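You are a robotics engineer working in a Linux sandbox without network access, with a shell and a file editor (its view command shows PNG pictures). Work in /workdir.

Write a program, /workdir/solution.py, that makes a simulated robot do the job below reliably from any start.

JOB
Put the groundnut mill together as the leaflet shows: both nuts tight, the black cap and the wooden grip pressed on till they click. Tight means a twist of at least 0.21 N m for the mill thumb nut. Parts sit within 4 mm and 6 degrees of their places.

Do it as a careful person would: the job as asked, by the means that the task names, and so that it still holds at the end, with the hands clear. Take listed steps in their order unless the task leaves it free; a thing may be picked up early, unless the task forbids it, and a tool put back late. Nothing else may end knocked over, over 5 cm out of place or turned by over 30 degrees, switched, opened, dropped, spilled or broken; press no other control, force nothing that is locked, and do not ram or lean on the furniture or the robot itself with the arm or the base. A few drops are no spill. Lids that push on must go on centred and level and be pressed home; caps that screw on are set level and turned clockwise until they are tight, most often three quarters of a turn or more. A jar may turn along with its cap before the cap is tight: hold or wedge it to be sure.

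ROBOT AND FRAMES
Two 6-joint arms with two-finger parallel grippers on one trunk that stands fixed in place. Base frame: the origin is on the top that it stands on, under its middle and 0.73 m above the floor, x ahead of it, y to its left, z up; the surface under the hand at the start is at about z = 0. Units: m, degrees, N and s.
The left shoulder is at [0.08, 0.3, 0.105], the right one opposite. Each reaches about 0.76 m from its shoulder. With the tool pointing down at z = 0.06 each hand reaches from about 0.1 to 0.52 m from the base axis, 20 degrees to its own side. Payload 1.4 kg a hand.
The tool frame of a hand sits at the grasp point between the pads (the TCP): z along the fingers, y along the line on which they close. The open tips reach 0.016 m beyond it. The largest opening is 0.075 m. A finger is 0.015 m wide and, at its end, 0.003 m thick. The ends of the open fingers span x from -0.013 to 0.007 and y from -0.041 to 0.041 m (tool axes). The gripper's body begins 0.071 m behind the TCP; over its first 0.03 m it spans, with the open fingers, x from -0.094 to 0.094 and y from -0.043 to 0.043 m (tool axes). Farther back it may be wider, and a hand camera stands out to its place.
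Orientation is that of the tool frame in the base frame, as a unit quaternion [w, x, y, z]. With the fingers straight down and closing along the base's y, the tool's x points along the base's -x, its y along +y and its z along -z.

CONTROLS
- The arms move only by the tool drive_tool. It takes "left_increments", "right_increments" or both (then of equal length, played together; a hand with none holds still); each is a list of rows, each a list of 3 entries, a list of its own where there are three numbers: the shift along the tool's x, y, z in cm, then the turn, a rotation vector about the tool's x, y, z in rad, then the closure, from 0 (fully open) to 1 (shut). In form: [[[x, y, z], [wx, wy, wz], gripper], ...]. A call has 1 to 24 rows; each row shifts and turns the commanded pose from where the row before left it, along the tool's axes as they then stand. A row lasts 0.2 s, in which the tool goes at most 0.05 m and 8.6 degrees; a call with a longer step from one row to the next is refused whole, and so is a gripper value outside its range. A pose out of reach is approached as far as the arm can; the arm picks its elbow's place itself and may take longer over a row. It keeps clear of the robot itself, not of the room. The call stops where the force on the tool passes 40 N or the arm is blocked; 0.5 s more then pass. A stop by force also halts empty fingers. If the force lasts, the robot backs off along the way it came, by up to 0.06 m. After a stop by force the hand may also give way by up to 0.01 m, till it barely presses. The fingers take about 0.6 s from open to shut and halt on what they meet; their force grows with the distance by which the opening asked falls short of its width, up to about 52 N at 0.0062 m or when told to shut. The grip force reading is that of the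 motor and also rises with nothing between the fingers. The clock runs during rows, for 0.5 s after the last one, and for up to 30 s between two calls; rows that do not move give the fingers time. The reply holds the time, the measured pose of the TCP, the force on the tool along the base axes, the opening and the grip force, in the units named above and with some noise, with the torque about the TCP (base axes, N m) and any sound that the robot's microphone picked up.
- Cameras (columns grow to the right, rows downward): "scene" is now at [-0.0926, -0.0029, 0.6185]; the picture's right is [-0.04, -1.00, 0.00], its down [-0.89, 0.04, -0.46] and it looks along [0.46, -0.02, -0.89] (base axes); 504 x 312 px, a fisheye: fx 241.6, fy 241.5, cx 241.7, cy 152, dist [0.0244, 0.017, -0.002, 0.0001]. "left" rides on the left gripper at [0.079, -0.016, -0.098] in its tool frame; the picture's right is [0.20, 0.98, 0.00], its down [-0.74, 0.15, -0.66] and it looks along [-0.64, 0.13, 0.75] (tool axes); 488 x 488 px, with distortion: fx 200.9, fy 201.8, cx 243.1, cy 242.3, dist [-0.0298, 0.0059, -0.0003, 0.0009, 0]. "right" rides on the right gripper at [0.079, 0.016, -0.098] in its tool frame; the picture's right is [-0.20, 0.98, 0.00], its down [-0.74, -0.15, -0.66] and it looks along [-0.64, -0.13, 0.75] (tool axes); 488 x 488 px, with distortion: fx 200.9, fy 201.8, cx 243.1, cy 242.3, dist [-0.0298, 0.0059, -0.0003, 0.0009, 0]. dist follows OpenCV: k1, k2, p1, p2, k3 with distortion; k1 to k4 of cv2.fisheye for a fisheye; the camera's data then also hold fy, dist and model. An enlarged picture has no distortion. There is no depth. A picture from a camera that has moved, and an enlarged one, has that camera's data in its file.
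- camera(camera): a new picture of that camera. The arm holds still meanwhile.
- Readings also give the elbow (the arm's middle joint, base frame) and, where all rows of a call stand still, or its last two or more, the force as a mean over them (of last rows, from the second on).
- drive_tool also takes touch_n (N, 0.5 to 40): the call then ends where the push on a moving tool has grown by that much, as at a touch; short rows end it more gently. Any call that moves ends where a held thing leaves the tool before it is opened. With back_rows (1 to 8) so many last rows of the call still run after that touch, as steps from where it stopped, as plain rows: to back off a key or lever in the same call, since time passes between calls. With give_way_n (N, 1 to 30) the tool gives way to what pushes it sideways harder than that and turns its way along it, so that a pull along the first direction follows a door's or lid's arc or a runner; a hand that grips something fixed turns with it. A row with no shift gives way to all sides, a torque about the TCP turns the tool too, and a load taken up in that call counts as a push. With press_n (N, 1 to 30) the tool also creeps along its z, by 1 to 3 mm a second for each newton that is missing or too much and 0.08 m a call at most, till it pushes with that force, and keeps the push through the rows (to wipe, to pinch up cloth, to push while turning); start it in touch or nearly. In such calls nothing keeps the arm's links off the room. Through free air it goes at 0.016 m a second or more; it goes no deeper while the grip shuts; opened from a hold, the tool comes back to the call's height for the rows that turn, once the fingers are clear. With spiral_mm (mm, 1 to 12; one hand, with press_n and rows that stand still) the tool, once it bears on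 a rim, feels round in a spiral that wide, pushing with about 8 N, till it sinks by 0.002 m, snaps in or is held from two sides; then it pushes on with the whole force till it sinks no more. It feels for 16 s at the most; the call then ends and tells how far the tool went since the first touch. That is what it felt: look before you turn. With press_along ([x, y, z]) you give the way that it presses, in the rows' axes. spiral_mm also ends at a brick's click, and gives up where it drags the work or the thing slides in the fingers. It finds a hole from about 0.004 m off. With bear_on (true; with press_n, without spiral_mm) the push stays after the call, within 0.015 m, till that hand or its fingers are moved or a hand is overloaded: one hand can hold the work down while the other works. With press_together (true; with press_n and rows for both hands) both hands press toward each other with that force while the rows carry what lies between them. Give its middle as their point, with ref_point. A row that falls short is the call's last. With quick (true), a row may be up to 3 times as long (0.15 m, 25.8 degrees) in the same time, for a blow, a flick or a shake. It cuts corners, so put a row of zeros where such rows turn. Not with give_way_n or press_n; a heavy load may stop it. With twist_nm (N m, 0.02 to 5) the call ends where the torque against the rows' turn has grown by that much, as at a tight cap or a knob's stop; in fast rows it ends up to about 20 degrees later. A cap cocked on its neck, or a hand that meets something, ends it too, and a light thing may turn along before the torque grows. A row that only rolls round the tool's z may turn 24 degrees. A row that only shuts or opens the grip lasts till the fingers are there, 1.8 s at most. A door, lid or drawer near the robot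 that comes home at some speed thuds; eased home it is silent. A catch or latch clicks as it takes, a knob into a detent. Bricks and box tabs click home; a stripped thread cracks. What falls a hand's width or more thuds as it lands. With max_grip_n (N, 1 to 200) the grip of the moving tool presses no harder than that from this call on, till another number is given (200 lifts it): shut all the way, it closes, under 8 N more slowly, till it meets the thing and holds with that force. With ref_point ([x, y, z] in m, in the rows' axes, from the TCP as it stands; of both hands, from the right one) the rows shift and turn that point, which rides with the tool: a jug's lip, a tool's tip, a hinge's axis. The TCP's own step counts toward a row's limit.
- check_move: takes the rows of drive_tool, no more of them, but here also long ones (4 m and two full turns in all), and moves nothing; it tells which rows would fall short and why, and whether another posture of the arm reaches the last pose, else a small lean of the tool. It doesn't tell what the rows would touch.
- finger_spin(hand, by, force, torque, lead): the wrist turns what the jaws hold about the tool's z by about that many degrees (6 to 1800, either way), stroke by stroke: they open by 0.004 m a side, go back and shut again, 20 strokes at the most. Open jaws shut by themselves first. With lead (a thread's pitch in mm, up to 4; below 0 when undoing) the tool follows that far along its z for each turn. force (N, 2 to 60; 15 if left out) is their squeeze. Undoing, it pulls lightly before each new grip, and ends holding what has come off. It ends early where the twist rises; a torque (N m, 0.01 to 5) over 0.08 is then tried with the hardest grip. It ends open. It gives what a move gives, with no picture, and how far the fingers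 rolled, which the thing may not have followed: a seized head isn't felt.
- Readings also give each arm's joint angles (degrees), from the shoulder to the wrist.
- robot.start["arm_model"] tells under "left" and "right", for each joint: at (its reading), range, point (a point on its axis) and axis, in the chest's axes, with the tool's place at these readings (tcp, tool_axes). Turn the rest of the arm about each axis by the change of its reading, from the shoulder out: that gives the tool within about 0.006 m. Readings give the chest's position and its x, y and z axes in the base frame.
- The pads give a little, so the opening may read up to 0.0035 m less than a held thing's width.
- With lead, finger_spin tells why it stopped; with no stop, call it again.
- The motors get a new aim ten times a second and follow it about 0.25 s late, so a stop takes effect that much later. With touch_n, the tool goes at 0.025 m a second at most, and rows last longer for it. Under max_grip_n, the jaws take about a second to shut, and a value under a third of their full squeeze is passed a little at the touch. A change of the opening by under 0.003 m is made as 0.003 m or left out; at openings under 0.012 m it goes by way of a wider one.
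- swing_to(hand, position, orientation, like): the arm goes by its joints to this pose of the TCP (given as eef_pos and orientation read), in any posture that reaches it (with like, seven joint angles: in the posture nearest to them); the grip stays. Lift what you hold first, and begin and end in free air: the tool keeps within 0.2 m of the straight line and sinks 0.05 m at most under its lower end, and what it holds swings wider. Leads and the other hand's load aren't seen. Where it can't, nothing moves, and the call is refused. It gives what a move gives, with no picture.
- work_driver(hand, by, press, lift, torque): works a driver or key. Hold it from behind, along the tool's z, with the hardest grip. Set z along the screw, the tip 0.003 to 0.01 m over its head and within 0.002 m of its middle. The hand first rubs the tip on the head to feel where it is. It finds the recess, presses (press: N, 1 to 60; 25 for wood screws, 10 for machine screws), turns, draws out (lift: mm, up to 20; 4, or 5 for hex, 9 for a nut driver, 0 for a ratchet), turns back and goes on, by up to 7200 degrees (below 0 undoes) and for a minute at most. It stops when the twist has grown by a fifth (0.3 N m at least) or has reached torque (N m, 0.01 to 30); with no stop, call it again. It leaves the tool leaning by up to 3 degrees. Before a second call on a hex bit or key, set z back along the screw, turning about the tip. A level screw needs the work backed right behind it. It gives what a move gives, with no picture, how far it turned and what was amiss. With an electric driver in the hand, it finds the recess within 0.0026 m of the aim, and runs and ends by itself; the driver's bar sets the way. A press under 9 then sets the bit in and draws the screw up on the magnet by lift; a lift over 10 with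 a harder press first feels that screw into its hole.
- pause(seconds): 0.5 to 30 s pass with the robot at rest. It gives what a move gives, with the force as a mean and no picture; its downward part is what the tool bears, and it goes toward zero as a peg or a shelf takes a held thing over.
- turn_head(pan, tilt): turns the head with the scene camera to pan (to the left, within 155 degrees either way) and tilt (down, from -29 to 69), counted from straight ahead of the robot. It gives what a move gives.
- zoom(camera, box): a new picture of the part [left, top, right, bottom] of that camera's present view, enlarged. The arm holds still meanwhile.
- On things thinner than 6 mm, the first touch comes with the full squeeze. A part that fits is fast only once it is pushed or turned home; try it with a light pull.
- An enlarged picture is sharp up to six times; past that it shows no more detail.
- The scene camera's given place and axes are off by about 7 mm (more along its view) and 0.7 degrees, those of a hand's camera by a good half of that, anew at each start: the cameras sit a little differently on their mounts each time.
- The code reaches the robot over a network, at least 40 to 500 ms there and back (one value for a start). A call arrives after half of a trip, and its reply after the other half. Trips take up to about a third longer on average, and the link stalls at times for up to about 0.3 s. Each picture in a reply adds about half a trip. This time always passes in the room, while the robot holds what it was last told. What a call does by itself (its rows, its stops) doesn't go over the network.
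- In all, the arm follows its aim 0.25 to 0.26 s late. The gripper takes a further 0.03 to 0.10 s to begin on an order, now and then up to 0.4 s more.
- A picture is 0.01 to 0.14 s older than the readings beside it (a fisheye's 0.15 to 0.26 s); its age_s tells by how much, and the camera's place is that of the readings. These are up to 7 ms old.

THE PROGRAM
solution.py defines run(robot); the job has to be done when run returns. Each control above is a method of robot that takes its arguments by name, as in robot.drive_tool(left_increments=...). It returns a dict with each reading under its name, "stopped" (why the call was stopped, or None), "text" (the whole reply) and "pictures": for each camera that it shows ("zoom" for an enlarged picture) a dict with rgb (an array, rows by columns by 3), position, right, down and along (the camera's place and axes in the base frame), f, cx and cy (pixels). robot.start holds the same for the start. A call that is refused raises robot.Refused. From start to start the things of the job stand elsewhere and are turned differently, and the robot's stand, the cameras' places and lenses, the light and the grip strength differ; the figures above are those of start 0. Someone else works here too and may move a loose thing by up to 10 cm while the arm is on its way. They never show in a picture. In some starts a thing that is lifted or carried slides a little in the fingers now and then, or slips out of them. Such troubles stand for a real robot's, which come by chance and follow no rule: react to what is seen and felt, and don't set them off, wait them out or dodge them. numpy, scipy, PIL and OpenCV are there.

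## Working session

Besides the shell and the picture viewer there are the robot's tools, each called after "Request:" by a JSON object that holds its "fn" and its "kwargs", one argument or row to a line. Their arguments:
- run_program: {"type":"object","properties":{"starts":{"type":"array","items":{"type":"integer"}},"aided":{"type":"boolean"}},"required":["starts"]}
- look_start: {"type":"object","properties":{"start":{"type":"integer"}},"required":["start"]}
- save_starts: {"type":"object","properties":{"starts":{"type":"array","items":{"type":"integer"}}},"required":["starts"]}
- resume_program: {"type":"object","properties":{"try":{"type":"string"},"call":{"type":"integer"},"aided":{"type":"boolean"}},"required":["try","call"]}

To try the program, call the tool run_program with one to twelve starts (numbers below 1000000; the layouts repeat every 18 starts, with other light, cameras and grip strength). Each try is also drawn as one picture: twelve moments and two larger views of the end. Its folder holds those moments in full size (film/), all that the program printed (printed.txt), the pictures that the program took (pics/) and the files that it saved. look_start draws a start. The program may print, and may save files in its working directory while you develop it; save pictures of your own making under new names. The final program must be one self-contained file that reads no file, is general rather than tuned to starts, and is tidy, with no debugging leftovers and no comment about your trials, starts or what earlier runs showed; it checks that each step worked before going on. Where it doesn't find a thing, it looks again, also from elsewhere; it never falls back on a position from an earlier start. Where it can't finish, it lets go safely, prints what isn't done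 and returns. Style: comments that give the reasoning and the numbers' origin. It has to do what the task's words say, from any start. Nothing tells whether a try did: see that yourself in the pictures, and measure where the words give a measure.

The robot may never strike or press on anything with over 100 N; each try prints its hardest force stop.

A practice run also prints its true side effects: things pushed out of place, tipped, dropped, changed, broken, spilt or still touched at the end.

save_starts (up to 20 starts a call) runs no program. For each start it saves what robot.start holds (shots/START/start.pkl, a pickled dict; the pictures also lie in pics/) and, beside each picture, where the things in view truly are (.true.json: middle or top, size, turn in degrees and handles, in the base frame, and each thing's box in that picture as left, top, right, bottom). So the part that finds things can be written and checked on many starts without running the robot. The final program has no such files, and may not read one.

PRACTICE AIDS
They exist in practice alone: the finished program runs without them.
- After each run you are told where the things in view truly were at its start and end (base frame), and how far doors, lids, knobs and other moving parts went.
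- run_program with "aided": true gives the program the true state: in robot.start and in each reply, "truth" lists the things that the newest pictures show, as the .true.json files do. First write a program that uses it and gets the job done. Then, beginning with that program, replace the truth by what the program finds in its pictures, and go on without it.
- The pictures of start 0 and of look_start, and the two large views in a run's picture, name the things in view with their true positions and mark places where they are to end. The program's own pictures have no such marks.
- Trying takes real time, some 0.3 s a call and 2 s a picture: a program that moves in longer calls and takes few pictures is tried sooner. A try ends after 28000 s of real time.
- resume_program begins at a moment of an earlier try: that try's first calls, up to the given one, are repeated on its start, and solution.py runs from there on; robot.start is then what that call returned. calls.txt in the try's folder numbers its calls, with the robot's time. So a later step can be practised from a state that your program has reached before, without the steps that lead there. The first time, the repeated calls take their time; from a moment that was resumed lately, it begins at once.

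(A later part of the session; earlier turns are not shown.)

```bash
cd /workdir/dev; cat pa_handle.py
```

```text
# ----------------------------------------------------------------------------
# Taking a part up, and putting it on its peg or on the table.
# ----------------------------------------------------------------------------
class Fitter(Planner):
    def come_near(self, arm, part, tool, way, gap):
        """Brings the hand in stages, each aimed by a picture, to about `way` from a pose in the part's frame."""
        self.bring_out(arm, part)
        self.travel(arm, shifted(part.T @ tool, 1.3 * way), gap)
        self.sight(arm, part, rough=True)
        arm.settle(shifted(part.T @ tool, 0.75 * way), within=2 * MM)
        self.sight(arm, part)

    def take_hold(self, part, move):
        """Brings the hand to a part and closes it."""
        arm, grasp, part.T = move.arm, move.grasp, move.source
        self.come_near(arm, part, grasp.start, approach(part.name, grasp, part.T), grasp.gap)
        if part.is_low:
            self.feel_table(arm, part.T @ grasp.start)
        stopped = arm.line(shifted(part.T @ grasp.start, 2 * MM * UP), touch_n=25)
        if stopped:
            raise Trouble(f"the fingers did not get to the {part.name}: {stopped}")
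        self.sight(arm, part)
        arm.settle(part.T @ grasp.start, within=1 * MM)
        # Closing centres it and sets it square to the pads.
        T = inverse(arm.tool) @ part.T @ grasp.start @ inverse(grasp.tool)
        T[1, 3] -= carry(T, grasp.point)[1]
        if part.name != "hopper":
            T = turned_about(T, swing(T[:3, 2], T[:3, 2] * [1, 0, 1]), carry(T, grasp.point))
        hold = Hold(arm, part, grasp, T)
        arm.set_gap(0)
        for _ in range(3):
            if arm.opening > grasp.width + 1 * MM:  # it has jammed askew; each new bite turns it further
                arm.set_gap(arm.opening + 5 * MM)
                arm.set_gap(0)
        if hold.empty:
            self.forget(part)
            raise Trouble(f"the fingers closed to {arm.opening / MM:.0f} mm on the {part.name}")
        self.hold = hold

    def feel_table(self, arm, goal):
        """A small part on its side shows its distance badly, so the fingertips go on down
        beside it until they meet the table. By then the arm has bent by some 2 mm."""
        def lowest(tool):
            return (hand_centres(tool[None], arm.opening)[0, :, 2] - HAND[:, 3]).min()
        if not arm.line(shifted(goal, -(lowest(goal) + 0.02) * UP), 0.025, touch_n=10) or lowest(arm.tool) > 0.014:
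            raise Trouble("the fingertips do not find the table")
        arm.is_at(shifted(arm.tool, -(lowest(arm.tool) + 2 * MM) * UP))

    def take(self, part, move):
        with self.noting_mishap(move.arm, move.source @ move.grasp.start):
            self.take_hold(part, move)
        short = LIFT
        for _ in range(3):  # it is lifted on by as much as it has slid down in the fingers
            stopped = move.arm.withdraw(short * UP)
            self.see_hold()
            if stopped:
                raise Trouble(f"the {part.name} could not be lifted: {stopped}")
            short = move.source[2, 3] + LIFT - self.hold.pose[2, 3]
            if short < 0.012 or part.name != "spindle":
                return

    def stand_up(self, hopper):
        """Tips the toppled hopper back onto its foot; returns False if no hand gets at it. On its cone it lies
        only 10 degrees past its balance, which it passes once the top of its rim is drawn back by 16 mm."""
        axis = hopper.T[:3, 2]
        rim = carry(hopper.T, [0, 0, 0.046]) + 0.0493 * unit(UP - axis[2] * axis)
        tips = rim + np.array([[25, 45], [25, -12], [-28, -12], [-28, 25]]) * MM @ [unit(axis * [1, 1, 0]), UP]
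        tools = np.array([[pose(tip, hand_axes(heading * DEG, tilt * DEG)) @ pose((0, 0, -0.016)) for tip in tips]
                          for heading in range(0, 360, 15) for tilt in (0, 10, 20, 30)])
        merits = np.array([self.wary(arm, tools[:, 1], self.space(arm, [hopper]).merit(arm, tools, 0.01).min(1))
                           - 0.1 * np.abs(np.nan_to_num(arm.joints(tools[:, 1]))[:, 4:]).sum(1) for arm in self.arms])
        if merits.max() < ENOUGH:
            return False
        side, best = np.unravel_index(np.argmax(merits), merits.shape)
        arm, (_, before, beyond, _) = self.arms[side], tools[best]
        with self.noting_mishap(arm, before):
            self.come_near(arm, hopper, inverse(hopper.T) @ before, 0.044 * UP, 0.01)
            if not arm.line(before, touch_n=15):
                arm.settle(before, within=2 * MM)
                arm.line(beyond, touch_n=15)
            arm.withdraw(0.037 * UP)
            self.loose.remove(hopper)
            self.survey()
            if any(part.toppled for part in self.named("hopper")):
                raise Trouble("the hopper does not stand up")
        return True

    def sight(self, arm, part, rough=False):
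        """Corrects the arm's readings, and the part's turn, by how the hand's camera sees
        the part. The spindle is too slim for that; its holder serves instead."""
        mark = self.named("holder")[0] if part.name == "spindle" and part.T[2, 2] > 0.9 else part
        if part in self.fitted:  # the mill tells the hand's tilt far better than one small part
            self.get_bearings(arm)
        kind, reach = mark.kind, 0.032 if rough else 0.008  # in a new posture a hand is up to 25 mm off
        view = arm.look(around(np.vstack([carry(p.T, p.kind.corners) for p in (mark, part)]), reach))
        lean = 1.0 if kind.size > 0.025 else 0.5 if rough else 0.2  # a small part shows too little of its tilt
        rise = 0.1 if part.is_low else 0.4
        spread, guess, found = (reach * np.array([0.4, 0.4, rise]), np.array([lean, lean, 4]) * DEG), arm.tool, []
        # From the head, the two ends of a part on its side look much alike.
        yaws = (-10, 10) * bool(kind.period or mark.T[2, 2] < 0.9) + (180,) * bool(mark.T[2, 2] < 0.9 and not part.doubted)
        for lean_by, yaw in [(0, 0), (-3, 0), (3, 0)] + [(0, yaw) for yaw in yaws]:
            arm.is_at(turned_about(guess, lean_by * DEG * guess[:3, 1], mark.middle))
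            view.eye = arm.tool @ arm.mount
            T, support = locate(view, kind.solids, turned_about(mark.T, yaw * DEG * UP, mark.middle),
                                self.scene(mark) + [arm.hand()], spread, reach, wide=rough)
            found.append((support - 0.05 * bool(found), T, arm.tool))
            if support > 0.55:
                break
        support, T, tool = max(found, key=lambda f: f[0])
        if support < (0.35 if rough else 0.3):
            arm.is_at(guess)
            if rough and mark is part and self.was_lost(part):
                self.reconsider(arm, part)
            self.forget(*{mark, part})
            raise Trouble(f"the {mark.name} is not where it was")
        # The part rests level, so a tilt in the picture is the hand's.
        tilt, middle = swing(T[:3, :3] @ mark.T[2, :3], UP), carry(T, kind.middle)
        arm.is_at(shifted(turned_about(tool, tilt, middle), mark.middle - middle))
        arm.learn(6 * MM, 4 * DEG)
        turned = turn_of(T @ inverse(mark.T))[2] * bool(yaws)
        mark.T = turned_about(mark.T, turned * UP, mark.middle)
        if abs(turned) > 90 * DEG:
            part.doubted = True
            raise Mistaken(f"the {part.name} lies the other way round")
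        view.eye = arm.tool @ arm.mount
        if mark is not part:
            self.see_lean([view], part, [arm.hand()])
        if kind.reversal is not None and self.was_lost(part):
            self.tell_ends(view, part, self.scene(part) + [arm.hand()])
        if mark is part and part in self.loose and not part.doubted and (support < 0.6 or self.was_lost(part)):
            self.reconsider(arm, part)

    def tell_ends(self, view, part, others):
        """The outline fits either way round; only the edges on an end face tell. Counted
        for and against, they favour the true way by 15 points or more, the false one by 7 at most."""
        reverse = part.T @ part.kind.reversal
        own, other = (edge_strengths(view, part.kind.solids, T, others) - 0.5 for T in (part.T, reverse))
        if other.sum() > max(own.sum() + 9, 0):
            part.T = on_table(part.name, reverse)
            raise Mistaken(f"the {part.name} is the other way round")

    def reconsider(self, arm, part):
        """Tries the other ways in which a part might lie. After a fall it may have been made out by one end alone."""
        kind, span, part.doubted = part.kind, max(1.5 * part.kind.size * self.was_lost(part), 0.015), True
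        view = arm.look(around(carry(part.T, kind.corners), span))
        colours, others = Colours(view), self.scene(part) + [arm.hand()]
        starts = [T for rest in rests_of(part.name)[part.name == "spindle":]
                  for _, T in search(view, colours, kind, rest, part.middle - span, part.middle + span, others)[:1]]
        spread = np.array([4, 4, 0.7]) * MM, np.array([0.5, 0.5, 5]) * DEG
        fits = [locate(view, kind.solids, T, others, spread, 6 * MM) for T in [part.T] + starts]
        T, support = max(fits, key=lambda f: f[1])
        turned = min(length(turn_of(alias @ inverse(part.T))) for alias in alike(kind, T))
        if support > max(fits[0][1] + 0.08, 0.44) and (turned > 8 * DEG or length(carry(T, kind.middle) - part.middle) > 0.015):
            part.T = on_table(part.name, T)
            raise Mistaken(f"the {part.name} lies otherwise than it seemed")

    def see_lean(self, views, spindle, others, upright_at=None):
        """Measures how the spindle leans in its bore, in the mill by up to 3 degrees.
        Its hexagon, whose turn is not known, is left out."""
        others, mouth = others + self.scene(spindle) + [(spindle.kind.solids[2:], spindle.T)], np.array([0, 0, 0.015])
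        starts = [spindle.T]
        if upright_at is not None:
            starts += [turned_about(upright_at, np.multiply(by, DEG), carry(upright_at, mouth))
                       for by in ((1.7, 0, 0), (-1.7, 0, 0), (0, 1.7, 0), (0, -1.7, 0))]
        spread = 0.3 * MM, [(0.8 + 0.7 * (len(views) > 1)) * DEG] * 2 + [1e-3]
        spindle.T = max((fit(views, spindle.kind.solids[:2], start, others, spread, upright_at, 3 * MM, mouth)
                         for start in starts), key=lambda f: f[1])[0]

    def see_hold(self, views=None):
        """Measures how the part sits in the fingers."""
        hold = self.hold
        arm, kind = hold.arm, hold.part.kind
        if hold.empty:
            raise Trouble(f"the {kind.name} has slipped out of the fingers")
        views = [copy.copy(view) for view in views or [arm.look(around(carry(hold.pose, kind.corners), 6 * MM))]]
        for view in views:  # all this goes on in the tool's axes
            view.eye = inverse(arm.tool) @ view.eye
        others = [(solids, inverse(arm.tool) @ T) for solids, T in [arm.hand()] + self.scene()]
        if kind.name == "spindle":
            self.see_slide(views, others)
        T, pivot = hold.T, hold.grasp.point
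        spread = (np.array([1.5, 0.7, 1.5]) * MM, np.array([2, 3, 2]) * DEG)
        seen, support = fit(views, kind.solids, T, others, spread, hold.gripped, 2.5 * MM, pivot)
        if kind.name in ("hopper", "bridge"):  # the near end alone can fit well, with the far one 8 mm off
            other, match = max((fit(views, kind.solids, turned_about(T, 4 * DEG * by, hold.point(pivot)), others,
                                    (3 * MM, 5 * DEG), T, 2.5 * MM, pivot) for by in (np.zeros(3), *np.eye(3), *-np.eye(3))),
                               key=lambda f: f[1])
            if match > support + 0.03:
                seen, support = other, match
        if support < 0.45:  # it has slid between the pads or, unless its peg holds it upright, turned on them
            turns = [(0, a, 0) for a in (0, -6, 6, -12, 12, -20, 20, -30, 30)]
            turns += [a * T[:3, :3] @ unit(np.cross(pivot, UP)) for a in (-16, -8, 8, 16) if kind.name == "hopper"]
            starts = sorted((slide_to_edges(views[0], kind.solids, turned_about(T, np.multiply(by, DEG), hold.point(pivot)),
                                            others, 0.012) for by in turns[:1 if hold.threaded else None]),
                            key=lambda start: -start[1])
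            spread = (np.array([8, 1, 8]) * MM, spread[1] if hold.threaded else np.array([5, 20, 5]) * DEG)
            best = support + 0.08
            for start, _ in starts[:3]:
                other, match = fit(views, kind.solids, start, others, spread, T, 3 * MM, pivot)
                # Its weight and its peg shift it up or down; a fit that has gone far sideways has gone astray.
                aside = length((arm.tool[:3, :3] @ (carry(other, pivot) - carry(T, pivot)))[:2])
                worth = match - 0.02 * max(aside / MM - 4, 0)
                if worth > best:
                    seen, support, best = other, match, worth
        if not kind.period:  # a round part's spin does not show
            seen = pose(seen[:3, 3], turn(swing(T[:3, 2], seen[:3, 2])) @ T[:3, :3])
        hold.T, slid = seen, inverse(hold.gripped) @ seen
        if support > 0.45 and (length(carry(slid, pivot) - pivot) > 2.5 * MM or length(turn_of(slid)) > 5 * DEG):
            hold.gripped = seen

    def see_slide(self, views, others):
        """The spindle's flanks look the same however far it has slid, so its edges are counted
        for each slide. The true one stands out by 10 points or more, a chance one by 2."""
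        hold = self.hold
        slides = [pose((0, 0, -by * MM)) for by in (0, *range(-12, 60, 2))]
        counts = [sum(np.sum(edge_strengths(view, hold.part.kind.solids, hold.T @ slide, others) - 0.3) for view in views)
                  for slide in slides]
        slide = slides[np.argmax(counts)]
        if max(counts) > counts[0] + 6:
            hold.T, hold.gripped = hold.T @ slide, hold.gripped @ slide
            hold.grasp = copy.copy(hold.grasp)
            hold.grasp.point = carry(inverse(slide), hold.grasp.point)

    def put_down(self, target):
        """Sets the held part on the table. If it has swung far round in the fingers,
        the hand comes down as it took it, and the table swings it back."""
        hold, arm = self.hold, self.hold.arm
        self.travel(arm, shifted(self.setting_down(target), 0.035 * UP))
        self.see_hold()
        arm.settle(shifted(self.setting_down(target), 0.02 * UP), within=3 * MM)
        arm.line(shifted(target @ self.hold.as_on_table().tool, -3 * MM * UP), 0.025, touch_n=20)
        arm.set_gap(hold.grasp.gap)
        hold.part.T, hold.part.reach, self.hold = settled(hold.part.name, target), 1.0, None
        hold.part.staged += 1
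        arm.withdraw(approach(hold.part.name, hold.grasp, target))

    def set_aside(self, *wished):
        """Sets the held part down at the first of some poses that the hand can bring it to, or else on any free spot."""
        hold = self.hold
        space, grasps = self.space(hold.arm), [hold.as_on_table()]
        for T in list(wished) + self.free_spots(hold.part, wished[-1]):
            (merit,), (target,) = self.pick_merits(space, hold.arm, hold.part.name, T, grasps)
            if merit > -0.1:
                return self.put_down(target)
        raise Trouble(f"there is nowhere to put the {hold.part.name} down")

    def setting_down(self, target):
        """The tool's pose as the held part first touches the table on its way to a target."""
        tool = target @ self.hold.as_on_table().tool
        return shifted(tool, -carry(tool @ self.hold.T, self.hold.part.kind.skin)[:, 2].min() * UP)

    # ---- putting on

    def see_peg(self, views, seat):
        """How far the top of the peg that takes a part is from where it should be. Seen in
        the same pictures as the part, it makes up for what the bearings are off as well."""
        others = [self.hold.arm.hand()] + self.load()
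        if seat.name == "nut":
            stud = STAND[6 if seat.place[0, 3] > 0 else 4]
            others += [([s for s in STAND if s is not stud], self.stand)] + self.scene()[1:]
            return (fit(views, [stud], self.stand, others, (np.array([1.5, 1.5, 0.7]) * MM, 1e-3))[0] - self.stand)[:3, 3]
        if seat.name == "grip":  # a level hand sees the crank's turn badly, so that is kept as it was seen from above
            crank, pin = self.fitted[CRANK], [PIN * MM, 0, 0.041]
            T = max((fit(views, crank.kind.solids, turned_about(crank.T, a * DEG * UP, crank.T[:3, 3]),
                         self.scene(crank) + others, (2 * MM, np.array([1, 1, 0.6]) * DEG), crank.T, pivot=np.zeros(3))
                     for a in (0, -3, 3)), key=lambda f: f[1])[0]
            return carry(T, pin) - carry(self.stand @ SEATS[CRANK].place, pin)
        spindle = self.fitted[SPINDLE]
        self.see_lean(views, spindle, others, upright(self.stand[:3, 3] + SEATS[SPINDLE].height * UP, yaw_of(spindle.T)))
        return carry(spindle.T, [0, 0, 0.187]) - self.stand[:3, 3] - TIP * MM * UP

    def observe(self, seat=None):
        """Tells where the held part is over the stand, or over the peg of a seat. Returns its pose."""
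        arm = self.hold.arm
        views = [self.get_bearings(arm)]
        if seat or self.hold.part.name == "spindle":  # its tip hangs far below the pads
            views.append(self.second_eye(arm))
        self.see_hold(views)
        if seat:
            arm.is_at(shifted(arm.tool, -self.see_peg(views, seat)))
        return self.hold.pose

    def line_up(self, goal, mouths, peg):
        """Brings the held part to a pose, by eye, above all its points `mouths`.
        The arm scatters by most of a millimetre from one move to the next."""
        hold = self.hold
        for attempt in range(6):
            T = self.observe(peg)
            miss = np.linalg.norm((carry(goal, mouths) - carry(T, mouths)) * [1, 1, 0.5], axis=1).max()
            if miss < (1.3 + 0.2 * attempt + 0.2 * (len(mouths) - 1)) * MM and angle_between(T[:3, 2], UP) < 1.5 * DEG:
                return
            hold.arm.settle(hold.tool_for(goal), hold.point(mouths.mean(0)))

    def pass_gate(self, goal, mouths, peg):
        """Starts the held part on a peg; `goal` is its pose as the two just meet. A nudge too
        short to build up a harmful force tries the way, and a picture tells whether it has sunk."""
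        arm = self.hold.arm
        for x, y in ((0, 0), (0, 0), (1, 0), (-1, 0), (0, 1), (0, -1)):
            self.line_up(shifted(goal, np.array([2.5 * x, 2.5 * y, 3]) * MM), mouths, peg)
            point, down = self.hold.point(mouths.mean(0)), 0
            for depth in (11 * MM, 4 * MM):
                arm.nudge(point, -depth * UP, 3)
                down, sunk = down + depth, goal[2, 3] - self.observe(peg)[2, 3]
                if sunk > 3.5 * MM:
                    self.hold.threaded = True
                    return
                if sunk < 1 * MM:
                    break
            arm.nudge(point, down * UP, 2)
        raise Trouble(f"the {self.hold.part.name} does not go on")

    def start_on(self, move):
        """Takes the held part to the mill and through its gates."""
        hold, arm, seat = self.hold, move.arm, move.seat
        self.bring_out(arm)
        self.travel(arm, hold.tool_for(move.at(seat.top + 15 * MM, move.twist)))
        for height, mouths in seat.gates:
            twist = move.twist if height == seat.top else 0.0
            if self.observe()[2, 3] - height > 0.025:
                arm.line(hold.tool_for(move.at(height + 6 * MM, twist)), touch_n=15)
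            else:
                arm.settle(hold.tool_for(move.at(height + 4 * MM, twist)), hold.point(mouths.mean(0)))
            self.pass_gate(move.at(height, twist), mouths, seat if len(mouths) == 1 and height > 0.1 else None)

    def lower(self, goal, tries=4):
        """Lowers the held part along its peg. Returns whether it has got to the goal.
        Where it binds, it is lifted a little and straightened first."""
        hold = self.hold
        for attempt in range(tries):
            if attempt:
                hold.arm.line(hold.tool_for(shifted(goal, (short + 2 * MM) * UP)))
                self.observe()
            hold.arm.line(hold.tool_for(goal), 0.025, touch_n=12 + 4 * attempt)
            *aside, short = (self.observe() - goal)[:3, 3]
            if short < 3.5 * MM:
                return True
            if length(aside) > 5 * MM:  # it has missed a peg, and straightening it would drag the mill
                break
        return False

    def let_go(self, move):
        """Opens the hand and lifts it clear of the mill."""
        arm, seat, grasp, part = move.arm, move.seat, self.hold.grasp, self.hold.part
        roomy = self.space(arm).clearance(arm, arm.q[None], grasp.gap)[0] > 5 * MM
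        arm.set_gap(grasp.gap if roomy else grasp.width + 10 * MM)
        part.fall = max(self.hold.pose[2, 3], seat.release) - seat.height
        part.T, self.hold = move.at(seat.height), None
        if part in self.loose:
            self.loose.remove(part)
            self.fitted.append(part)
        arm.withdraw(UP * max(seat.top + 0.012 - seat.height - part.fall, 0.02))

    def rise_of(self, arm, part, highest):
        """Measures how far above its seat a part has come to rest, up to `highest`. Returns None if it is
        not there: a part that is has a support of 0.35 or more, and the bare mill gives about 0.2."""
        self.vantage(arm, 0.02)
        view = self.get_bearings(arm, also=[(part.kind.solids, shifted(part.T, highest * UP))])
        others = self.scene(part) + [arm.hand()]
        for _ in range(2):
            fits = [fit([view], part.kind.solids, shifted(part.T, rise * UP), others, ([2 * MM, 2 * MM, 4 * MM], 1 * DEG),
                        reach=3 * MM, pivot=np.zeros(3)) for rise in np.arange(0, highest + 0.006, 0.006)]
            # A part that was felt to go down has to show clearly that it has not.
            T, support = max(fits, key=lambda f: f[1] + 0.1 * (f is fits[0]))
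            if support > 0.29:
                return T[2, 3] - part.T[2, 3]
            view = self.second_eye(arm)
        return None

    def back_off(self):
        """Takes each hand into free air: straight up, or if it is empty and that is better, backwards."""
        for arm in (arm for arm in self.arms if not is_parked(arm) and self.stand is not None):
            load, space, paths = self.load_points(arm), self.space(arm), []
            if load is None and arm.gap == 0:
                arm.set_gap(arm.opening + 12 * MM)
            for way in [UP] + [-arm.tool[:3, 2]] * (load is None):
                path = arm.joints([shifted(arm.tool, far * way) for far in np.arange(0, 0.2, 0.01)])
                path = path[:max(np.argmin(np.r_[arm.linkage.slack(path), -1] > 0), 1)]
                room = space.clearance(arm, path, arm.opening, load)
                count = np.argmax(room > 0.012) + 1 if room.max() > 0.012 else len(path)
                paths.append((np.minimum(room[:count] - 0.004, 0).sum() + min(room.max(), 0.012), path[1:count]))
            path = max(paths, key=lambda p: p[0])[1]
            if len(path):
                arm.follow(path)
        if self.hold:
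            self.hold.threaded = False
```

```bash
cd /workdir/dev; cat pb_job.py pz_run.py
```

```text
# ----------------------------------------------------------------------------
# The job: the leaflet's steps, with the nuts, the crank, the cap and the grip.
# ----------------------------------------------------------------------------
PITCH = 1.25 * MM  # of the M8 studs
SWIVEL = 7 * DEG  # a row's turn
ON_PIN = pose((PIN * MM, 0, 15.3 * MM))  # where the grip rests on the crank until it is pressed


class Assembler(Fitter):
    def begin(self):
        """Folds the arms away, sets the hands' cameras right and surveys the table."""
        for arm in self.arms:
            self.travel(arm, pose([0.33, arm.tool[1, 3], 0.3], hand_axes(0, 50 * DEG)))
            self.park(arm)
            arm.find_mount()
        self.robot.turn_head(pan=8, tilt=54)
        self.head = View(self.robot.camera(camera="scene")["pictures"]["scene"])
        self.survey()
        self.centre_frame()

    def persist(self, action, *details, tries=6):
        """Tries an action until it works."""
        for attempt in range(tries):
            try:
                if attempt:
                    self.recover()
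                return action(*details)
            except Exception as trouble:  # a refused call or a fit gone astray is met in the same way
                print("Mishap:", trouble)
                if attempt == tries - 1:
                    raise

    def recover(self):
        """Gets the hands free after a mishap. A part that has slipped out
        on its peg has slid down it; any other will have to be looked for."""
        if self.hold and self.hold.empty and self.hold.threaded:
            self.let_go(self.move)
        elif self.hold and self.hold.empty:
            self.hold.part.T = self.hold.pose
            self.forget(self.hold.part)
            self.hold = None
        self.back_off()
        if self.blind > 1:  # the stand may have been moved far
            self.blind = 0
            self.survey()
        elif self.stand is not None:
            self.stand_has_moved(self.mill_view())

    def withdraw(self):
        """Leaves the hands empty and clear of the mill."""
        self.recover()
        if self.hold:
            self.set_aside(self.move.source)
        for arm in self.arms:
            self.park(arm)

    def do_step(self, step):
        seat, self.daring = SEATS[step], 0.0
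        self.persist(self.fetch_early)
        self.persist(self.put_on, step, tries=14)
        if seat.name == "spindle" and any(self.missing(later.name) for later in SEATS[step + 1:]):
            self.persist(self.survey)  # in its holder it may have hidden something
        if seat.name == "nut":
            self.persist(self.tighten, self.fitted[step], tries=3)
        if seat.name == "collar":
            self.persist(self.see_hexagon, tries=3)
        if step >= CAP:
            self.persist(self.secure, step, tries=5)

    def fetch_early(self):
        if self.hold:
            self.resume_move()
        for part, self.move in iter(self.early_move, None):
            self.failures = 0
            self.take(part, self.move)
            self.resume_move()

    def put_on(self, step):
        self.bring(step)
        self.check_seated(step)

    def bring(self, step):
        """Brings a part to its seat, by way of the table if no one grasp serves at both ends."""
        name = SEATS[step].name
        while len(self.fitted) == step:
            if self.hold:
                self.resume_move()
                continue
            if name == "grip":
                self.turn_crank(4 * DEG)
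            if not self.named(name):
                self.survey()
            if not self.named(name):
                self.look_around(name)
            part = self.named(name)[0]
            if name == "hopper" and part.toppled and self.stand_up(part):
                continue
            self.move, self.failures = self.choose_move(part, step), 0
            self.take(part, self.move)

    def resume_move(self):
        """Ends the move of the held part, planned anew from how it now sits in the fingers.
        If it cannot get to its seat so, or that keeps failing, it is set down to be taken anew."""
        hold, move, self.failures = self.hold, self.move, self.failures + 1
        if not move.seat:
            return self.set_aside(*[move.target, move.source][self.failures > 2:])
        (merit,), (move.target,), (move.twist,) = self.seat_merits(
            self.space(hold.arm), hold.arm, move.seat, [hold.grasp.as_held(hold.T)])
        if hold.part.name != "spindle" and (merit < -0.1 or self.failures > 2):
            return self.set_aside(move.source)
        if self.failures > 5:  # a last resort for the spindle, which will topple
            self.set_aside(move.source)
            return self.forget(hold.part)
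        with self.noting_mishap(hold.arm, hold.tool_for(move.at(move.seat.top + 12 * MM, move.twist))):
            self.start_on(move)
            self.send_home(move)

    def send_home(self, move):
        seat = move.seat
        if seat.name == "crank":
            self.engage(move)
        elif not self.lower(move.at(seat.release)):
            raise Trouble(f"the {seat.name} binds on its way down")
        if seat.name == "cap":
            self.press()
        self.let_go(move)

    def check_seated(self, step):
        part, seat = self.fitted[step], SEATS[step]
        arm = self.arm_out()
        if step == GRIP:  # it may have turned the crank
            self.vantage(arm, 0.02)
            self.see_handle(arm)
        rise = self.rise_of(arm, part, part.fall + 0.006)
        if rise is None:
            self.forget(self.fitted.pop())
            raise Trouble(f"the {seat.name} is not on the mill")
        if rise > (11 if seat.name == "nut" else 4) * MM:  # a nut rests 7.5 mm up, where its thread begins
            self.reseat(step, rise)
            raise Trouble(f"the {seat.name} had stuck {rise / MM:.0f} mm above its place")

    def arm_out(self):
        """The arm that is out; one is brought out if both are parked."""
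        arm = min(self.arms, key=is_parked)
        if is_parked(arm) or arm.at_mill is None:
            self.bring_out(arm)
        return arm

    def reseat(self, step, rise=0.0):
        """Takes hold of a part that is on its peg but not home, and sends it home."""
        part, seat = self.fitted[step], SEATS[step]
        home, part.T = part.T, shifted(part.T, rise * UP)
        move = self.best_pick(part, 0)
        move.seat = seat
        try:
            if move.merit < ENOUGH:
                raise Trouble(f"no hand gets at the {seat.name} on the mill")
            self.take_hold(part, move)
            self.hold.threaded = True
            self.observe()
            self.send_home(move)
        finally:
            if self.hold:
                self.let_go(move)
            part.T = home

    # ---- the nuts

    def widest_swivel(self, nut):
        """The arm and the tool poses, a row apart and clockwise, with which the nut
        can be turned farthest in one stroke. No arm can point straight down this high
        up, so the tilted hand swivels round the stud, where finger_spin would roll it."""
        best = None, []
        for arm in self.arms:
            space = self.space(arm, [nut])
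            ahead = np.arctan2(*(nut.T[:2, 3] - arm.linkage.base[:2])[::-1])
            spun = np.array([upright(nut.T[:3, 3], ahead + a) for a in np.arange(17, -18, -1) * SWIVEL])
            for tilt in (30, 24, 18, 12):
                tools = spun @ Grasp((0, 0, 13), 0, tilt, 29.2, depth=10).tool  # the tips pass 4 mm over the bridge
                able = space.merit(arm, lifted(tools, [0, 8 * MM, 35 * MM]), 0.044).min(1) > 0.15
                runs = np.split(np.arange(len(tools)), np.flatnonzero(np.diff(able)) + 1)
                run = max((run for run in runs if able[run[0]]), key=len, default=[])[:19]
                if len(run) > len(best[1]):
                    best = arm, tools[run]
        if len(best[1]) < 8:
            raise Trouble("no arm has room to turn the nut")
        return best

    def tighten(self, nut):
        """Screws a nut down, stroke by stroke, and then twists it tight."""
        arm, tools = self.widest_swivel(nut)
        self.bring_out(arm)
        rise, at, gap = self.rise_of(arm, nut, 8 * MM) or 0.0, len(tools) // 2, 0.044
        self.travel(arm, shifted(tools[at], (rise + 0.03) * UP), gap)
        for above in (0.012, 0.0):
            self.get_bearings(arm)
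            arm.settle(shifted(tools[at], (rise + above) * UP))
        self.get_bearings(arm)
        sag, firm, turned = arm.sag, 0, 0.0
        while firm < 3:
            if turned > 2 * np.pi * 10:  # six turns take it down
                raise Trouble("the nut does not get tight")
            path = lifted(tools, [rise])[:, 0]
            arm.through([*lifted(path[at:0:-1], [2 * MM])[:, 0], path[0]], gap=gap, sag=sag)
            arm.settle(path[0], within=1.5 * MM)
            sag = arm.sag
            if firm:
                # The arm overruns a stop and then pulls the nut back, so the last twists are slow.
                path = [turned_about(path[0], -a * UP, nut.T[:3, 3]) for a in np.arange(0, 45, 2) * DEG]
            stopped = arm.through(path[1:], gap=0, twist_nm=0.45 if firm else 0.25)
            if arm.opening < 0.024:
                raise Trouble("the fingers have missed the nut")
            angle = -turn_of(arm.tool @ inverse(tools[0]))[2]
            at, turned = int(np.clip(round(angle / SWIVEL), 0, len(tools) - 1)), turned + max(angle, SWIVEL)
            rise = max(rise - PITCH * angle / (2 * np.pi), 0)
            # It is tight when two slow twists running are stopped, the second almost at once.
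            firm = 0 if not stopped else firm + 1 if firm < 2 or angle < 12 * DEG else firm
        arm.set_gap(gap)
        arm.withdraw(0.04 * UP)
        if (self.rise_of(arm, nut, 8 * MM) or 0.0) > 3 * MM:
            raise Trouble("the nut is hard to turn before it is down")

    # ---- the crank

    def see_hexagon(self):
        """Measures how the spindle's hexagon is turned."""
        arm, spindle = self.arm_out(), self.fitted[SPINDLE]
        view = arm.look(around(carry(spindle.T, [[0, 0, 0.175]]), 0.016))
        others = self.scene(spindle) + [arm.hand()]
        fits = [fit([view], spindle.kind.solids[1:], upright(spindle.T[:3, 3], yaw), others,
                    (1.5 * MM, np.array([0.2, 0.2, 4]) * DEG), reach=1.5 * MM) for yaw in np.arange(0, 60, 5) * DEG]
        spindle.T = upright(spindle.T[:3, 3], yaw_of(max(fits, key=lambda f: f[1])[0]))

    def engage(self, move):
        """Lowers the crank over the hexagon, feeling for it to either side if it does not go at once."""
        hold, arm = self.hold, move.arm
        for twist in np.array([0, 8, -8, 16, -16, 24, -24]) * DEG:
            if twist:
                arm.line(hold.tool_for(move.at(TIP * MM - 7 * MM, twist)))
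                self.observe()
            if self.lower(move.at(move.seat.release, twist), tries=1):
                move.target = upright(move.target[:3, 3], yaw_of(hold.pose))
                return
            arm.nudge(hold.point(), 6 * MM * UP)
        raise Trouble("the crank does not go over the hexagon")

    @property
    def astray(self):
        """How far the crank is turned from its place. Where its pin is tells that best."""
        pin = carry(inverse(self.stand) @ self.fitted[CRANK].T, [PIN * MM, 0, 0.035])
        return np.arctan2(-pin[1], -pin[0])

    def see_handle(self, arm):
        """Measures how the crank, with its grip if that is on, is turned and droops. Returns its pose."""
        crank, grips = self.fitted[CRANK], self.fitted[GRIP:]
        handle = crank.kind.solids + [Placed(grip.kind.solids, ON_PIN) for grip in grips]
        self.get_bearings(arm)
        for turns in ((0, -6, 6), range(-180, 180, 8)):
            starts = [crank.T] + [self.stand @ upright((0, 0, 0), self.astray + a * DEG) @ DROOPING for a in turns]
            view = arm.look(around(np.vstack([carry(T, hull_of(handle[2:])) for T in starts]), 0.012))
            T, support = max((locate(view, handle, start, self.scene(crank, *grips) + [arm.hand()],
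                                     (2 * MM, np.array([1, 1, 3]) * DEG), 6 * MM, np.zeros(3))
                              for start in starts), key=lambda f: f[1])
            if support > 0.38:
                crank.T = T
                for grip in grips:
                    grip.T = T @ ON_PIN
                return T
        raise Trouble("the crank does not show")

    def best_fork(self, height, width):
        """The arm and the tool poses that lead the crank's end farthest towards its place, with the
        fingers at `height` on either side of it. They need not turn with it within 50 degrees."""
        crank, best = self.fitted[CRANK], (0, None, None)
        # It trails the fingers by its play, so they go that much farther.
        yaws = yaw_of(crank.T) - np.linspace(0, self.astray + np.sign(self.astray) * 1.2 / PIN,
                                             int(abs(self.astray) / (4 * DEG)) + 2)
        ends = [carry(turned_about(crank.T, (yaw - yaws[0]) * UP, crank.T[:3, 3]), [PIN * MM, 0, height * MM]) for yaw in yaws]
        for arm in self.arms:
            space = self.space(arm, [crank] + self.fitted[GRIP:])
            for heading, tilt in np.ndindex(24, 5):
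                fork = Grasp((0, 0, 0), 15 * heading, 22 + 8 * tilt, width, floor=-12)
                tools, square = np.array([shifted(fork.tool, end) for end in ends]), np.abs(np.cos(yaws - 15 * heading * DEG))
                merits = np.where(square > 0.64, space.merit(arm, lifted(tools, [0, 0.03]), fork.gap).min(1), 0)
                merits[0] = self.wary(arm, tools[0], merits[0])
                count = np.argmin(np.r_[merits, 0] > ENOUGH)
                if count > 1:
                    worth = count - fork.cost + 0.1 * (not is_parked(arm)) + 0.4 * (
                        merits[:count].min() + square[count - 1] + self.stand_in_view(arm, tools[0]))
                    best = max(best, (worth, arm, tools[:count]), key=lambda b: b[0])
        if best[1] is None:
            raise Trouble("no hand gets at the crank's end")
        return best[1:]

    def turn_crank(self, within):
        """Turns the crank to its place. Its pin, or the grip's bulge, rides loosely between
        the fingers: squeezed, it would make the crank a lever that prises off the cap."""
        height, width = (57, 28.8) if self.fitted[GRIP:] else (32, 8)
        for attempt in range(7):
            arm = self.arm_out()
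            self.vantage(arm, 0.02)
            self.see_handle(arm)
            if abs(self.astray) < within + 0.3 * DEG * attempt:
                return
            arm, tools = self.best_fork(height, width)
            with self.noting_mishap(arm, tools[0]):
                self.bring_out(arm)
                self.travel(arm, shifted(tools[0], 0.035 * UP), (width + 22) * MM)
                for above in (0.018, 0.0, 0.0):
                    self.get_bearings(arm)
                    arm.settle(shifted(tools[0], above * UP))
            stopped = arm.through(tools[:-1], gap=(width + 2.5) * MM, touch_n=20)
            for _ in range(3):  # the wrist overshoots by some millimetres, so the last of the way goes in nudges
                stopped = stopped or arm.nudge(np.zeros(3), 0.75 * (tools[-1] - arm.tool)[:3, 3], 2)
            hub = self.fitted[CRANK].T[:3, 3]
            turned = swing(*((T[:3, 3] - hub) * [1, 1, 0] for T in (tools[0], arm.tool)))
            for part in [self.fitted[CRANK]] + self.fitted[GRIP:]:
                part.T = turned_about(part.T, turned, hub)
            arm.set_gap((width + 22) * MM)
            arm.withdraw(0.035 * UP)
        raise Trouble("the crank does not stay in its place")

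    # ---- the cap and the grip

    @property
    def cap_is_home(self):
        """It snaps as it goes on, and pops if it comes off."""
        return [sound for sound in self.sounds if sound in ("snap", "pop")][-1:] == ["snap"]

    def secure(self, step):
        """Sees to it that the cap has clicked, and in the last step that the grip has too."""
        if step == GRIP and "grip" not in self.sounds:
            self.squeeze()
        for _ in range(3):
            if step == GRIP:
                self.turn_crank(1.3 * DEG)  # 2 mm at the grip
            if self.cap_is_home:
                return
            self.reseat(CAP)
        raise Trouble("the cap does not click")

    def press(self):
        """Presses the held cap down until it snaps home, and takes the force off again.
        The arm stops itself at 40 N; a steeper rise carries it a little past that."""
        arm, point, relaxed = self.hold.arm, self.hold.point(), self.hold.arm.aim
        for pace in (1, 2, 3):
            for _ in range(15 // pace):
                if arm.nudge(point, -2 * MM * pace * UP, 2, force=3.5 * pace) or self.cap_is_home:
                    break
            arm.send(np.linspace(arm.aim, relaxed, 5))
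            if self.cap_is_home:
                return
            self.observe()

    def best_clamp(self):
        """The arm, and the tool's pose on the crank, with one open finger under the crank's end and the
        other over the grip. Coming along the crank is best: a chance touch then does not turn it."""
        crank = self.fitted[CRANK]
        clamps = [Grasp((PIN, 0, 35.6), 180 + h, 90, 71, depth=10, slant=s, cost=abs(h) / 100)
                  for h in range(-80, 81, 10) for s in (-90, 90)]
        tools = np.array([[crank.T @ c.tool @ pose((0, 0, -back)) for back in (0.008, 0.03, 0.06)] for c in clamps])
        merits = np.array([self.space(arm, [crank, self.fitted[GRIP]]).merit(arm, tools, WIDEST).min(1)
                           for arm in self.arms])
        if merits.max() < ENOUGH:
            raise Trouble("no hand gets round the crank and its grip")
        merits = np.where(merits >= ENOUGH, np.minimum(merits, 0.4) - [c.cost for c in clamps], -np.inf)
        arm, clamp = np.unravel_index(np.argmax(merits), merits.shape)
        return self.arms[arm], clamps[clamp].tool

    def squeeze(self):
        """Presses the grip home between the jaws. Pushing down on it instead would make
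        the crank a lever that prises off the cap. The two just fit into the open jaws."""
        self.turn_crank(10 * DEG)
        arm, clamp = self.best_clamp()
        tips = np.array([3, 0, 16]) * MM
        self.bring_out(arm)
        self.travel(arm, self.fitted[CRANK].T @ clamp @ pose((0, 0, -0.06)), WIDEST)
        for back in (0.04, 0.028):
            arm.settle(self.see_handle(arm) @ clamp @ pose((0, 0, -back)), tips)
        for _ in range(12):
            miss, forward = carry(self.see_handle(arm) @ clamp, tips) - carry(arm.tool, tips), arm.tool[:3, 2]
            ahead = miss @ forward
            if length(miss) < 2.5 * MM:
                break
            # With under 2 mm to spare above and below, the jaws go on only while they are at the right height.
            going = min(ahead, 10 * MM) if abs(miss @ arm.tool[:3, 1]) < 1.2 * MM or ahead < 12 * MM else 0
            arm.nudge(tips, miss + (going - ahead) * forward, 2)
        else:
            raise Trouble("the jaws do not get round the crank and its grip")
        arm.nudge(tips, 2 * MM * UP)  # the crank has play upwards, but none downwards
        heard = len(self.sounds)
        for _ in range(3):
            if "snap" not in self.sounds[heard:]:
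                arm.set_gap(WIDEST)
                arm.set_gap(0)
        # The first snap was the cap's. The last is the grip's, even if it came as that was put on.
        for later in [i for i, sound in enumerate(self.sounds) if sound == "snap"][1:][-1:]:
            self.sounds[later] = "grip"
        arm.set_gap(WIDEST)
        arm.nudge(tips, -1.5 * MM * UP)
        arm.nudge(tips, -0.045 * arm.tool[:3, 2], 6)
        if "grip" not in self.sounds:
            raise Trouble("the grip does not click")


def run(robot):
    job, done = Assembler(robot), 0
    try:
        job.persist(job.begin, tries=3)
        for step in range(len(SEATS)):
            job.do_step(step)
            done += 1
    except Exception as trouble:
        print(f"Giving up: {trouble}. Not done:", ", ".join(seat.name for seat in SEATS[done:]))
    else:
        print("The mill is together.")
    try:
        job.persist(job.withdraw, tries=3)
    except Exception:
        print("The hands could not be taken clear.")
        if job.hold:
            job.hold.arm.set_gap(job.hold.grasp.gap)
```

```bash
cd /workdir/dev; sed -n 1,250p p8_table.py
```

```text
# ----------------------------------------------------------------------------
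# What is where, and the moves that every step shares.
# ----------------------------------------------------------------------------
class Seat:
    """A part's place in the stand's frame (mm). On its way down the part passes `gates`:
    heights at which it meets a peg, each with the points of the part that must be on
    target there. It is let go `drop` above its place."""

    def __init__(self, name, height, gates, x=0, yaw=0, drop=2):
        self.name, self.height, self.release = name, height * MM, (height + drop) * MM
        self.gates = [(z * MM, np.array(mouths) * MM) for z, mouths in gates]
        self.top = self.gates[0][0] if name != "hopper" else TIP * MM  # above this it is clear of the mill
        self.place = upright((x * MM, 0, height * MM), yaw * DEG)


BOSS, STUD, TIP = 62, 178, 217  # the heights of the boss, the studs and the seated spindle
BORE = [(0, 0, 0)]
# In the leaflet's order. The stand's x points to the left; the leaflet has the crank to the right.
# The hand does not fit down between the posts, so burrs and worm slide the last of their way.
SEATS = [Seat("bowl", 30, [(BOSS, BORE)]),
         Seat("spindle", 30, [(BOSS, BORE)]),
         Seat("lower burr", 62, [(TIP, BORE)], drop=70),
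         Seat("upper burr", 77, [(TIP, BORE)], drop=55),
         Seat("worm", 98, [(TIP, BORE)], drop=34),
         Seat("hopper", 94, [(STUD - 26, [(-POST, 0, 26), (POST, 0, 26)])]),
         Seat("bridge", 146, [(TIP, BORE), (STUD, [(-POST, 0, 0), (POST, 0, 0)])]),
         Seat("nut", 160, [(STUD, BORE)], x=POST, drop=8),
         Seat("nut", 160, [(STUD, BORE)], x=-POST, drop=8),
         Seat("collar", 160, [(TIP, BORE)]),
         Seat("crank", 190, [(TIP, BORE)], yaw=180),
         Seat("cap", 204.5, [(TIP, BORE)]),
         Seat("grip", 204.5, [(231, BORE)], x=-PIN)]
SPINDLE, CRANK, CAP, GRIP = 1, 10, 11, 12
DROOPING = SEATS[CRANK].place @ pose((0, 0, 0.9 * MM), spins(1, 2.6 * DEG))  # the crank in its play, under the cap

PARK = np.array([0, 130, 75, 40, 0, 0]) * DEG  # folded up and back, out of the head's view
BENCH = np.array([0.04, -0.45]), np.array([0.68, 0.62])  # all of the table that the arms reach
STAND_SKIN = skin_of(STAND, 4 * MM)


def tucking(arm):
    """The way from the parking pose to one in which the arm has turned its shoulder to the
    back. That makes room for the other hand at its foot. It turns inwards, standing tall, but with the
    wrist 0.1 m off the shoulder's axis: any nearer, and that joint's friction reads as a great force."""
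    back = -170 * np.sign(arm.linkage.base[1])
    return [PARK] + list(np.array([[0, 100, 44, -50, 0, 0], [back, 100, 44, -50, 0, 0], [back, 92, 30, -35, 0, 0]]) * DEG)


def is_tucked(arm):
    return abs(arm.q[0]) > 150 * DEG


def is_parked(arm):
    return is_tucked(arm) or np.abs(arm.q - PARK).max() < 4 * DEG


def at_foot(arm, part):
    return length((part.middle - arm.linkage.base)[:2]) < 0.15


class Part:
    def __init__(self, name, T):
        self.name, self.kind, self.T = name, KINDS[name], T
        self.reach = None  # how well a hand will get at it when its turn comes, once that is known
        self.staged = 0  # how often it has been set down on the table
        self.fall = 0.0  # how far above its seat it left the fingers
        self.doubted = False  # whether a hand's camera has tried the other ways in which it might lie

    @property
    def middle(self):
        return carry(self.T, self.kind.middle)

    @property
    def toppled(self):
        return abs(self.T[2, 2] - rests_of(self.name)[0][2, 2]) > 0.2

    @property
    def is_low(self):
        """Whether it is a small part that has fallen over."""
        return self.toppled and self.T[2, 2] < 0.9 and self.name != "hopper"

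    def is_like(self, other):
        """Whether both are of a kind and lie in the same way on the same spot."""
        return (self.kind is other.kind and length(self.middle - other.middle) < 0.012
                and angle_between(self.T[:3, 2], other.T[:3, 2]) < 20 * DEG)


class Hold:
    """A part in a hand. T is the part's pose in tool axes as last seen, `gripped` that
    which it had when the fingers closed or when it had last clearly slid."""

    def __init__(self, arm, part, grasp, T):
        self.arm, self.part, self.grasp, self.T, self.gripped = arm, part, grasp, T, T
        self.threaded = False  # whether it is on its peg

    @property
    def pose(self):
        return self.arm.tool @ self.T

    @property
    def empty(self):
        """The pads give, so a held part reads about 1.5 mm narrower than it is."""
        return abs(self.arm.opening + 1.5 * MM - self.grasp.width) > 4.5 * MM

    def as_on_table(self):
        """The grasp that it will have once it rests on the table."""
        swung = length(turn_of(self.T @ self.grasp.tool)) > 15 * DEG
        return self.grasp.as_held(inverse(self.grasp.tool) if swung else self.T)

    def tool_for(self, goal):
        return goal @ inverse(self.T)

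    def point(self, of_part=(0, 0, 0)):
        return carry(self.T, of_part)


def on_table(name, T):
    """The pose T, raised or lowered until the part just touches the table."""
    return shifted(T, -carry(T, KINDS[name].skin)[:, 2].min() * UP)


def settled(name, T):
    """The pose into which a part tips when it is let go at T."""
    tip = min((np.arccos(rest[2, 2]) - angle_between(T[:3, 2], UP) for rest in rests_of(name)), key=abs)
    return on_table(name, turned_about(T, tip * unit(np.cross(UP, T[:3, 2])), carry(T, KINDS[name].middle)))


@functools.cache
def rests_of(name):
    """The poses in which a part may rest on the table, the usual one first. They are tilts,
    and for the hopper, which rolls on its cone until an ear touches, spins too."""
    tilts = {"spindle": (0, 90), "upper burr": (0, 90, 180), "worm": (0, 90, 180), "collar": (0, 90), "cap": (0, 90, 180),
             "nut": (0, 90, 45, 180), "grip": (86.7, 0)}.get(name, (0,))
    turns = [spins(1, tilt * DEG) for tilt in tilts]
    if name == "crank":
        turns += [spins(0, side * 90 * DEG) for side in (-1, 1)]
    if name == "hopper":
        turns += [spins(0, 49.2 * DEG) @ spins(2, spin * DEG) for spin in (0, -10, 10, -20, 20, -30, 30)]
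    return [on_table(name, pose(axes=R)) for R in turns]


class Table:
    def __init__(self, robot):
        self.robot, self.sounds = robot, []
        self.arms = [Arm(robot, "left", self.sounds), Arm(robot, "right", self.sounds)]
        self.stand = self.head = self.left_edge = self.hold = None
        self.loose, self.fitted, self.clutter = [], [], np.zeros((0, 3))
        self.lost = []  # parts as they were thought to be when they turned out not to be there
        self.fixtures = None  # the clutter as it was at first
        self.daring = 0.0  # added to every merit while nothing can be planned with the usual margins
        self.blind = 0  # how many times running a hand's camera has not made out the stand

    @property
    def bench(self):
        """The corners between which parts are looked for. A lost one may have rolled back beside the trunk."""
        return BENCH[0] - [0.11 * bool(self.lost), 0], BENCH[1]

    def parts(self, but=()):
        """The parts at rest."""
        return [p for p in self.fitted + self.loose if p not in but and not (self.hold and p is self.hold.part)]

    def scene(self, *but):
        """Everything at rest with a known shape and place."""
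        return [(STAND, self.stand)] + [(p.kind.solids, p.T) for p in self.parts(but)]

    def load(self):
        """The held part as a scene."""
        return [(self.hold.part.kind.solids, self.hold.pose)] if self.hold else []

    def named(self, name):
        return [p for p in self.loose if p.name == name]

    def other(self, arm):
        return self.arms[arm is self.arms[0]]

    def space(self, arm, but=(), more=()):
        """What is in an arm's way, less some parts (the first being the one it is to take) and with some more."""
        other = self.other(arm)
        rest = tucking(other)[-1] if is_tucked(other) or but and at_foot(other, but[0]) else PARK
        # The wall is 85 mm beyond the table's edge. A rail stands out 60 mm from it, 0.3 m up.
        rail = [(x, self.left_edge + 0.018, z) for x in np.arange(-0.4, 0.7, 0.01) for z in (0.28, 0.3, 0.32)]
        return Space(np.vstack([carry(self.stand, STAND_SKIN), self.clutter, rail]
                               + [carry(p.T, p.kind.skin) for p in self.parts(but) + list(more)]),
                     self.left_edge + 0.08, robot_rods(other.linkage, rest), self.daring)

    # ---- looking with the head

    def head_zoom(self, box):
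        reply = self.robot.zoom(camera="scene", box=box)
        self.arms[0].listen(reply)
        return reply["pictures"]["zoom"]

    def mill_view(self):
        """The head's view of the mill and the room above it."""
        points = [carry(self.stand, hull_of(STAND[2:])), carry(self.stand, [[0, 0, 0.26]])]
        return View(self.head_zoom(self.head.box_around(np.vstack(points))), self.head.eye)

    def stand_has_moved(self, view):
        """Whether the head's view, in which an arm may well hide the stand, shows it in a new place."""
        before = self.stand
        with contextlib.suppress(Trouble):
            self.find_stand(view, about=0)
        return self.stand is not before

    def second_eye(self, arm):
        """The head's view of the mill and the held part, set right by the stand. It tells
        what a hand's camera shows worst: how far things are along its line of sight."""
        view = self.mill_view()
        T, support = locate(view, STAND, self.stand, self.scene()[1:] + self.load() + [arm.hand()],
                            (1.5 * MM, 0.1 * DEG), 6 * MM)
        if support > 0.35:
            view.eye = self.stand @ inverse(T) @ view.eye
        elif self.stand_has_moved(view):
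            raise Mistaken("the stand has been moved")
        return view

    def head_view(self):
        """The head's view of the whole table."""
        pixels = self.head.project(grid(*self.bench, 0.1))
        low = np.maximum(pixels.min(0), 0)
        high = np.minimum(pixels.max(0) + 10, [self.head.width, self.head.height])
        side = 134  # enlarged nearly four times, a pixel is under a millimetre
        lefts, tops = (np.linspace(a, b - side, int(np.ceil((b - a - 8) / (side - 8)))).astype(int).tolist()
                       for a, b in zip(low, high))
        return View(stitched([self.head_zoom([x, y, x + side, y + side]) for x in lefts for y in tops]), self.head.eye)

    def find_stand(self, view, about=0.07):
        """Finds the stand, and corrects the head camera so that it stands level on z = 0."""
        if self.stand is None:  # in dim light its wood looks as red as its plate, which then tells little of its turn
            starts = [(T, 0.015, 90) for _, T in search(view, Colours(view), KINDS["plate"], np.eye(4), *BENCH, [])[:3]]
        else:  # where it was, and else so far round about
            starts = [(shifted(self.stand, by), 0.04, 12) for by in sorted(grid([-about] * 2, [about] * 2, 0.07), key=length)]
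        solids = STAND + [Placed(p.kind.solids, inverse(self.stand) @ p.T) for p in self.fitted]
        fits, good = [(None, 0.0)], 0.55 if self.stand is None else 0.42  # bare, its support is 0.64 or more
        for rough, reach, span in starts:
            slid = sorted((slide_to_edges(view, solids, turned_about(rough, UP * a * DEG, rough[:3, 3]), [], reach)
                           for a in range(-span, span + 1, 2)), key=lambda start: -start[1])
            fits += [fit([view], solids, T, [], (reach, [0.7 * DEG, 0.7 * DEG, 10 * DEG]), upright(rough[:3, 3], yaw_of(T)))
                     for T, _ in slid[:3]]
            T, support = max(fits, key=lambda f: f[1])
            if support > good:
                break
        if len(fits) == 1 or support < good - 0.07:
            raise Trouble("the stand does not show")
        level = upright([*T[:2, 3], 0], np.pi / 2 + wrap(yaw_of(T) - np.pi / 2, np.pi))
        if self.stand is None:
            view.eye = self.head.eye = upright(level[:3, 3], yaw_of(T)) @ inverse(T) @ view.eye
        elif np.abs(carry(level, hull_of(STAND)) - carry(self.stand, hull_of(STAND))).max() < 8 * MM:
```

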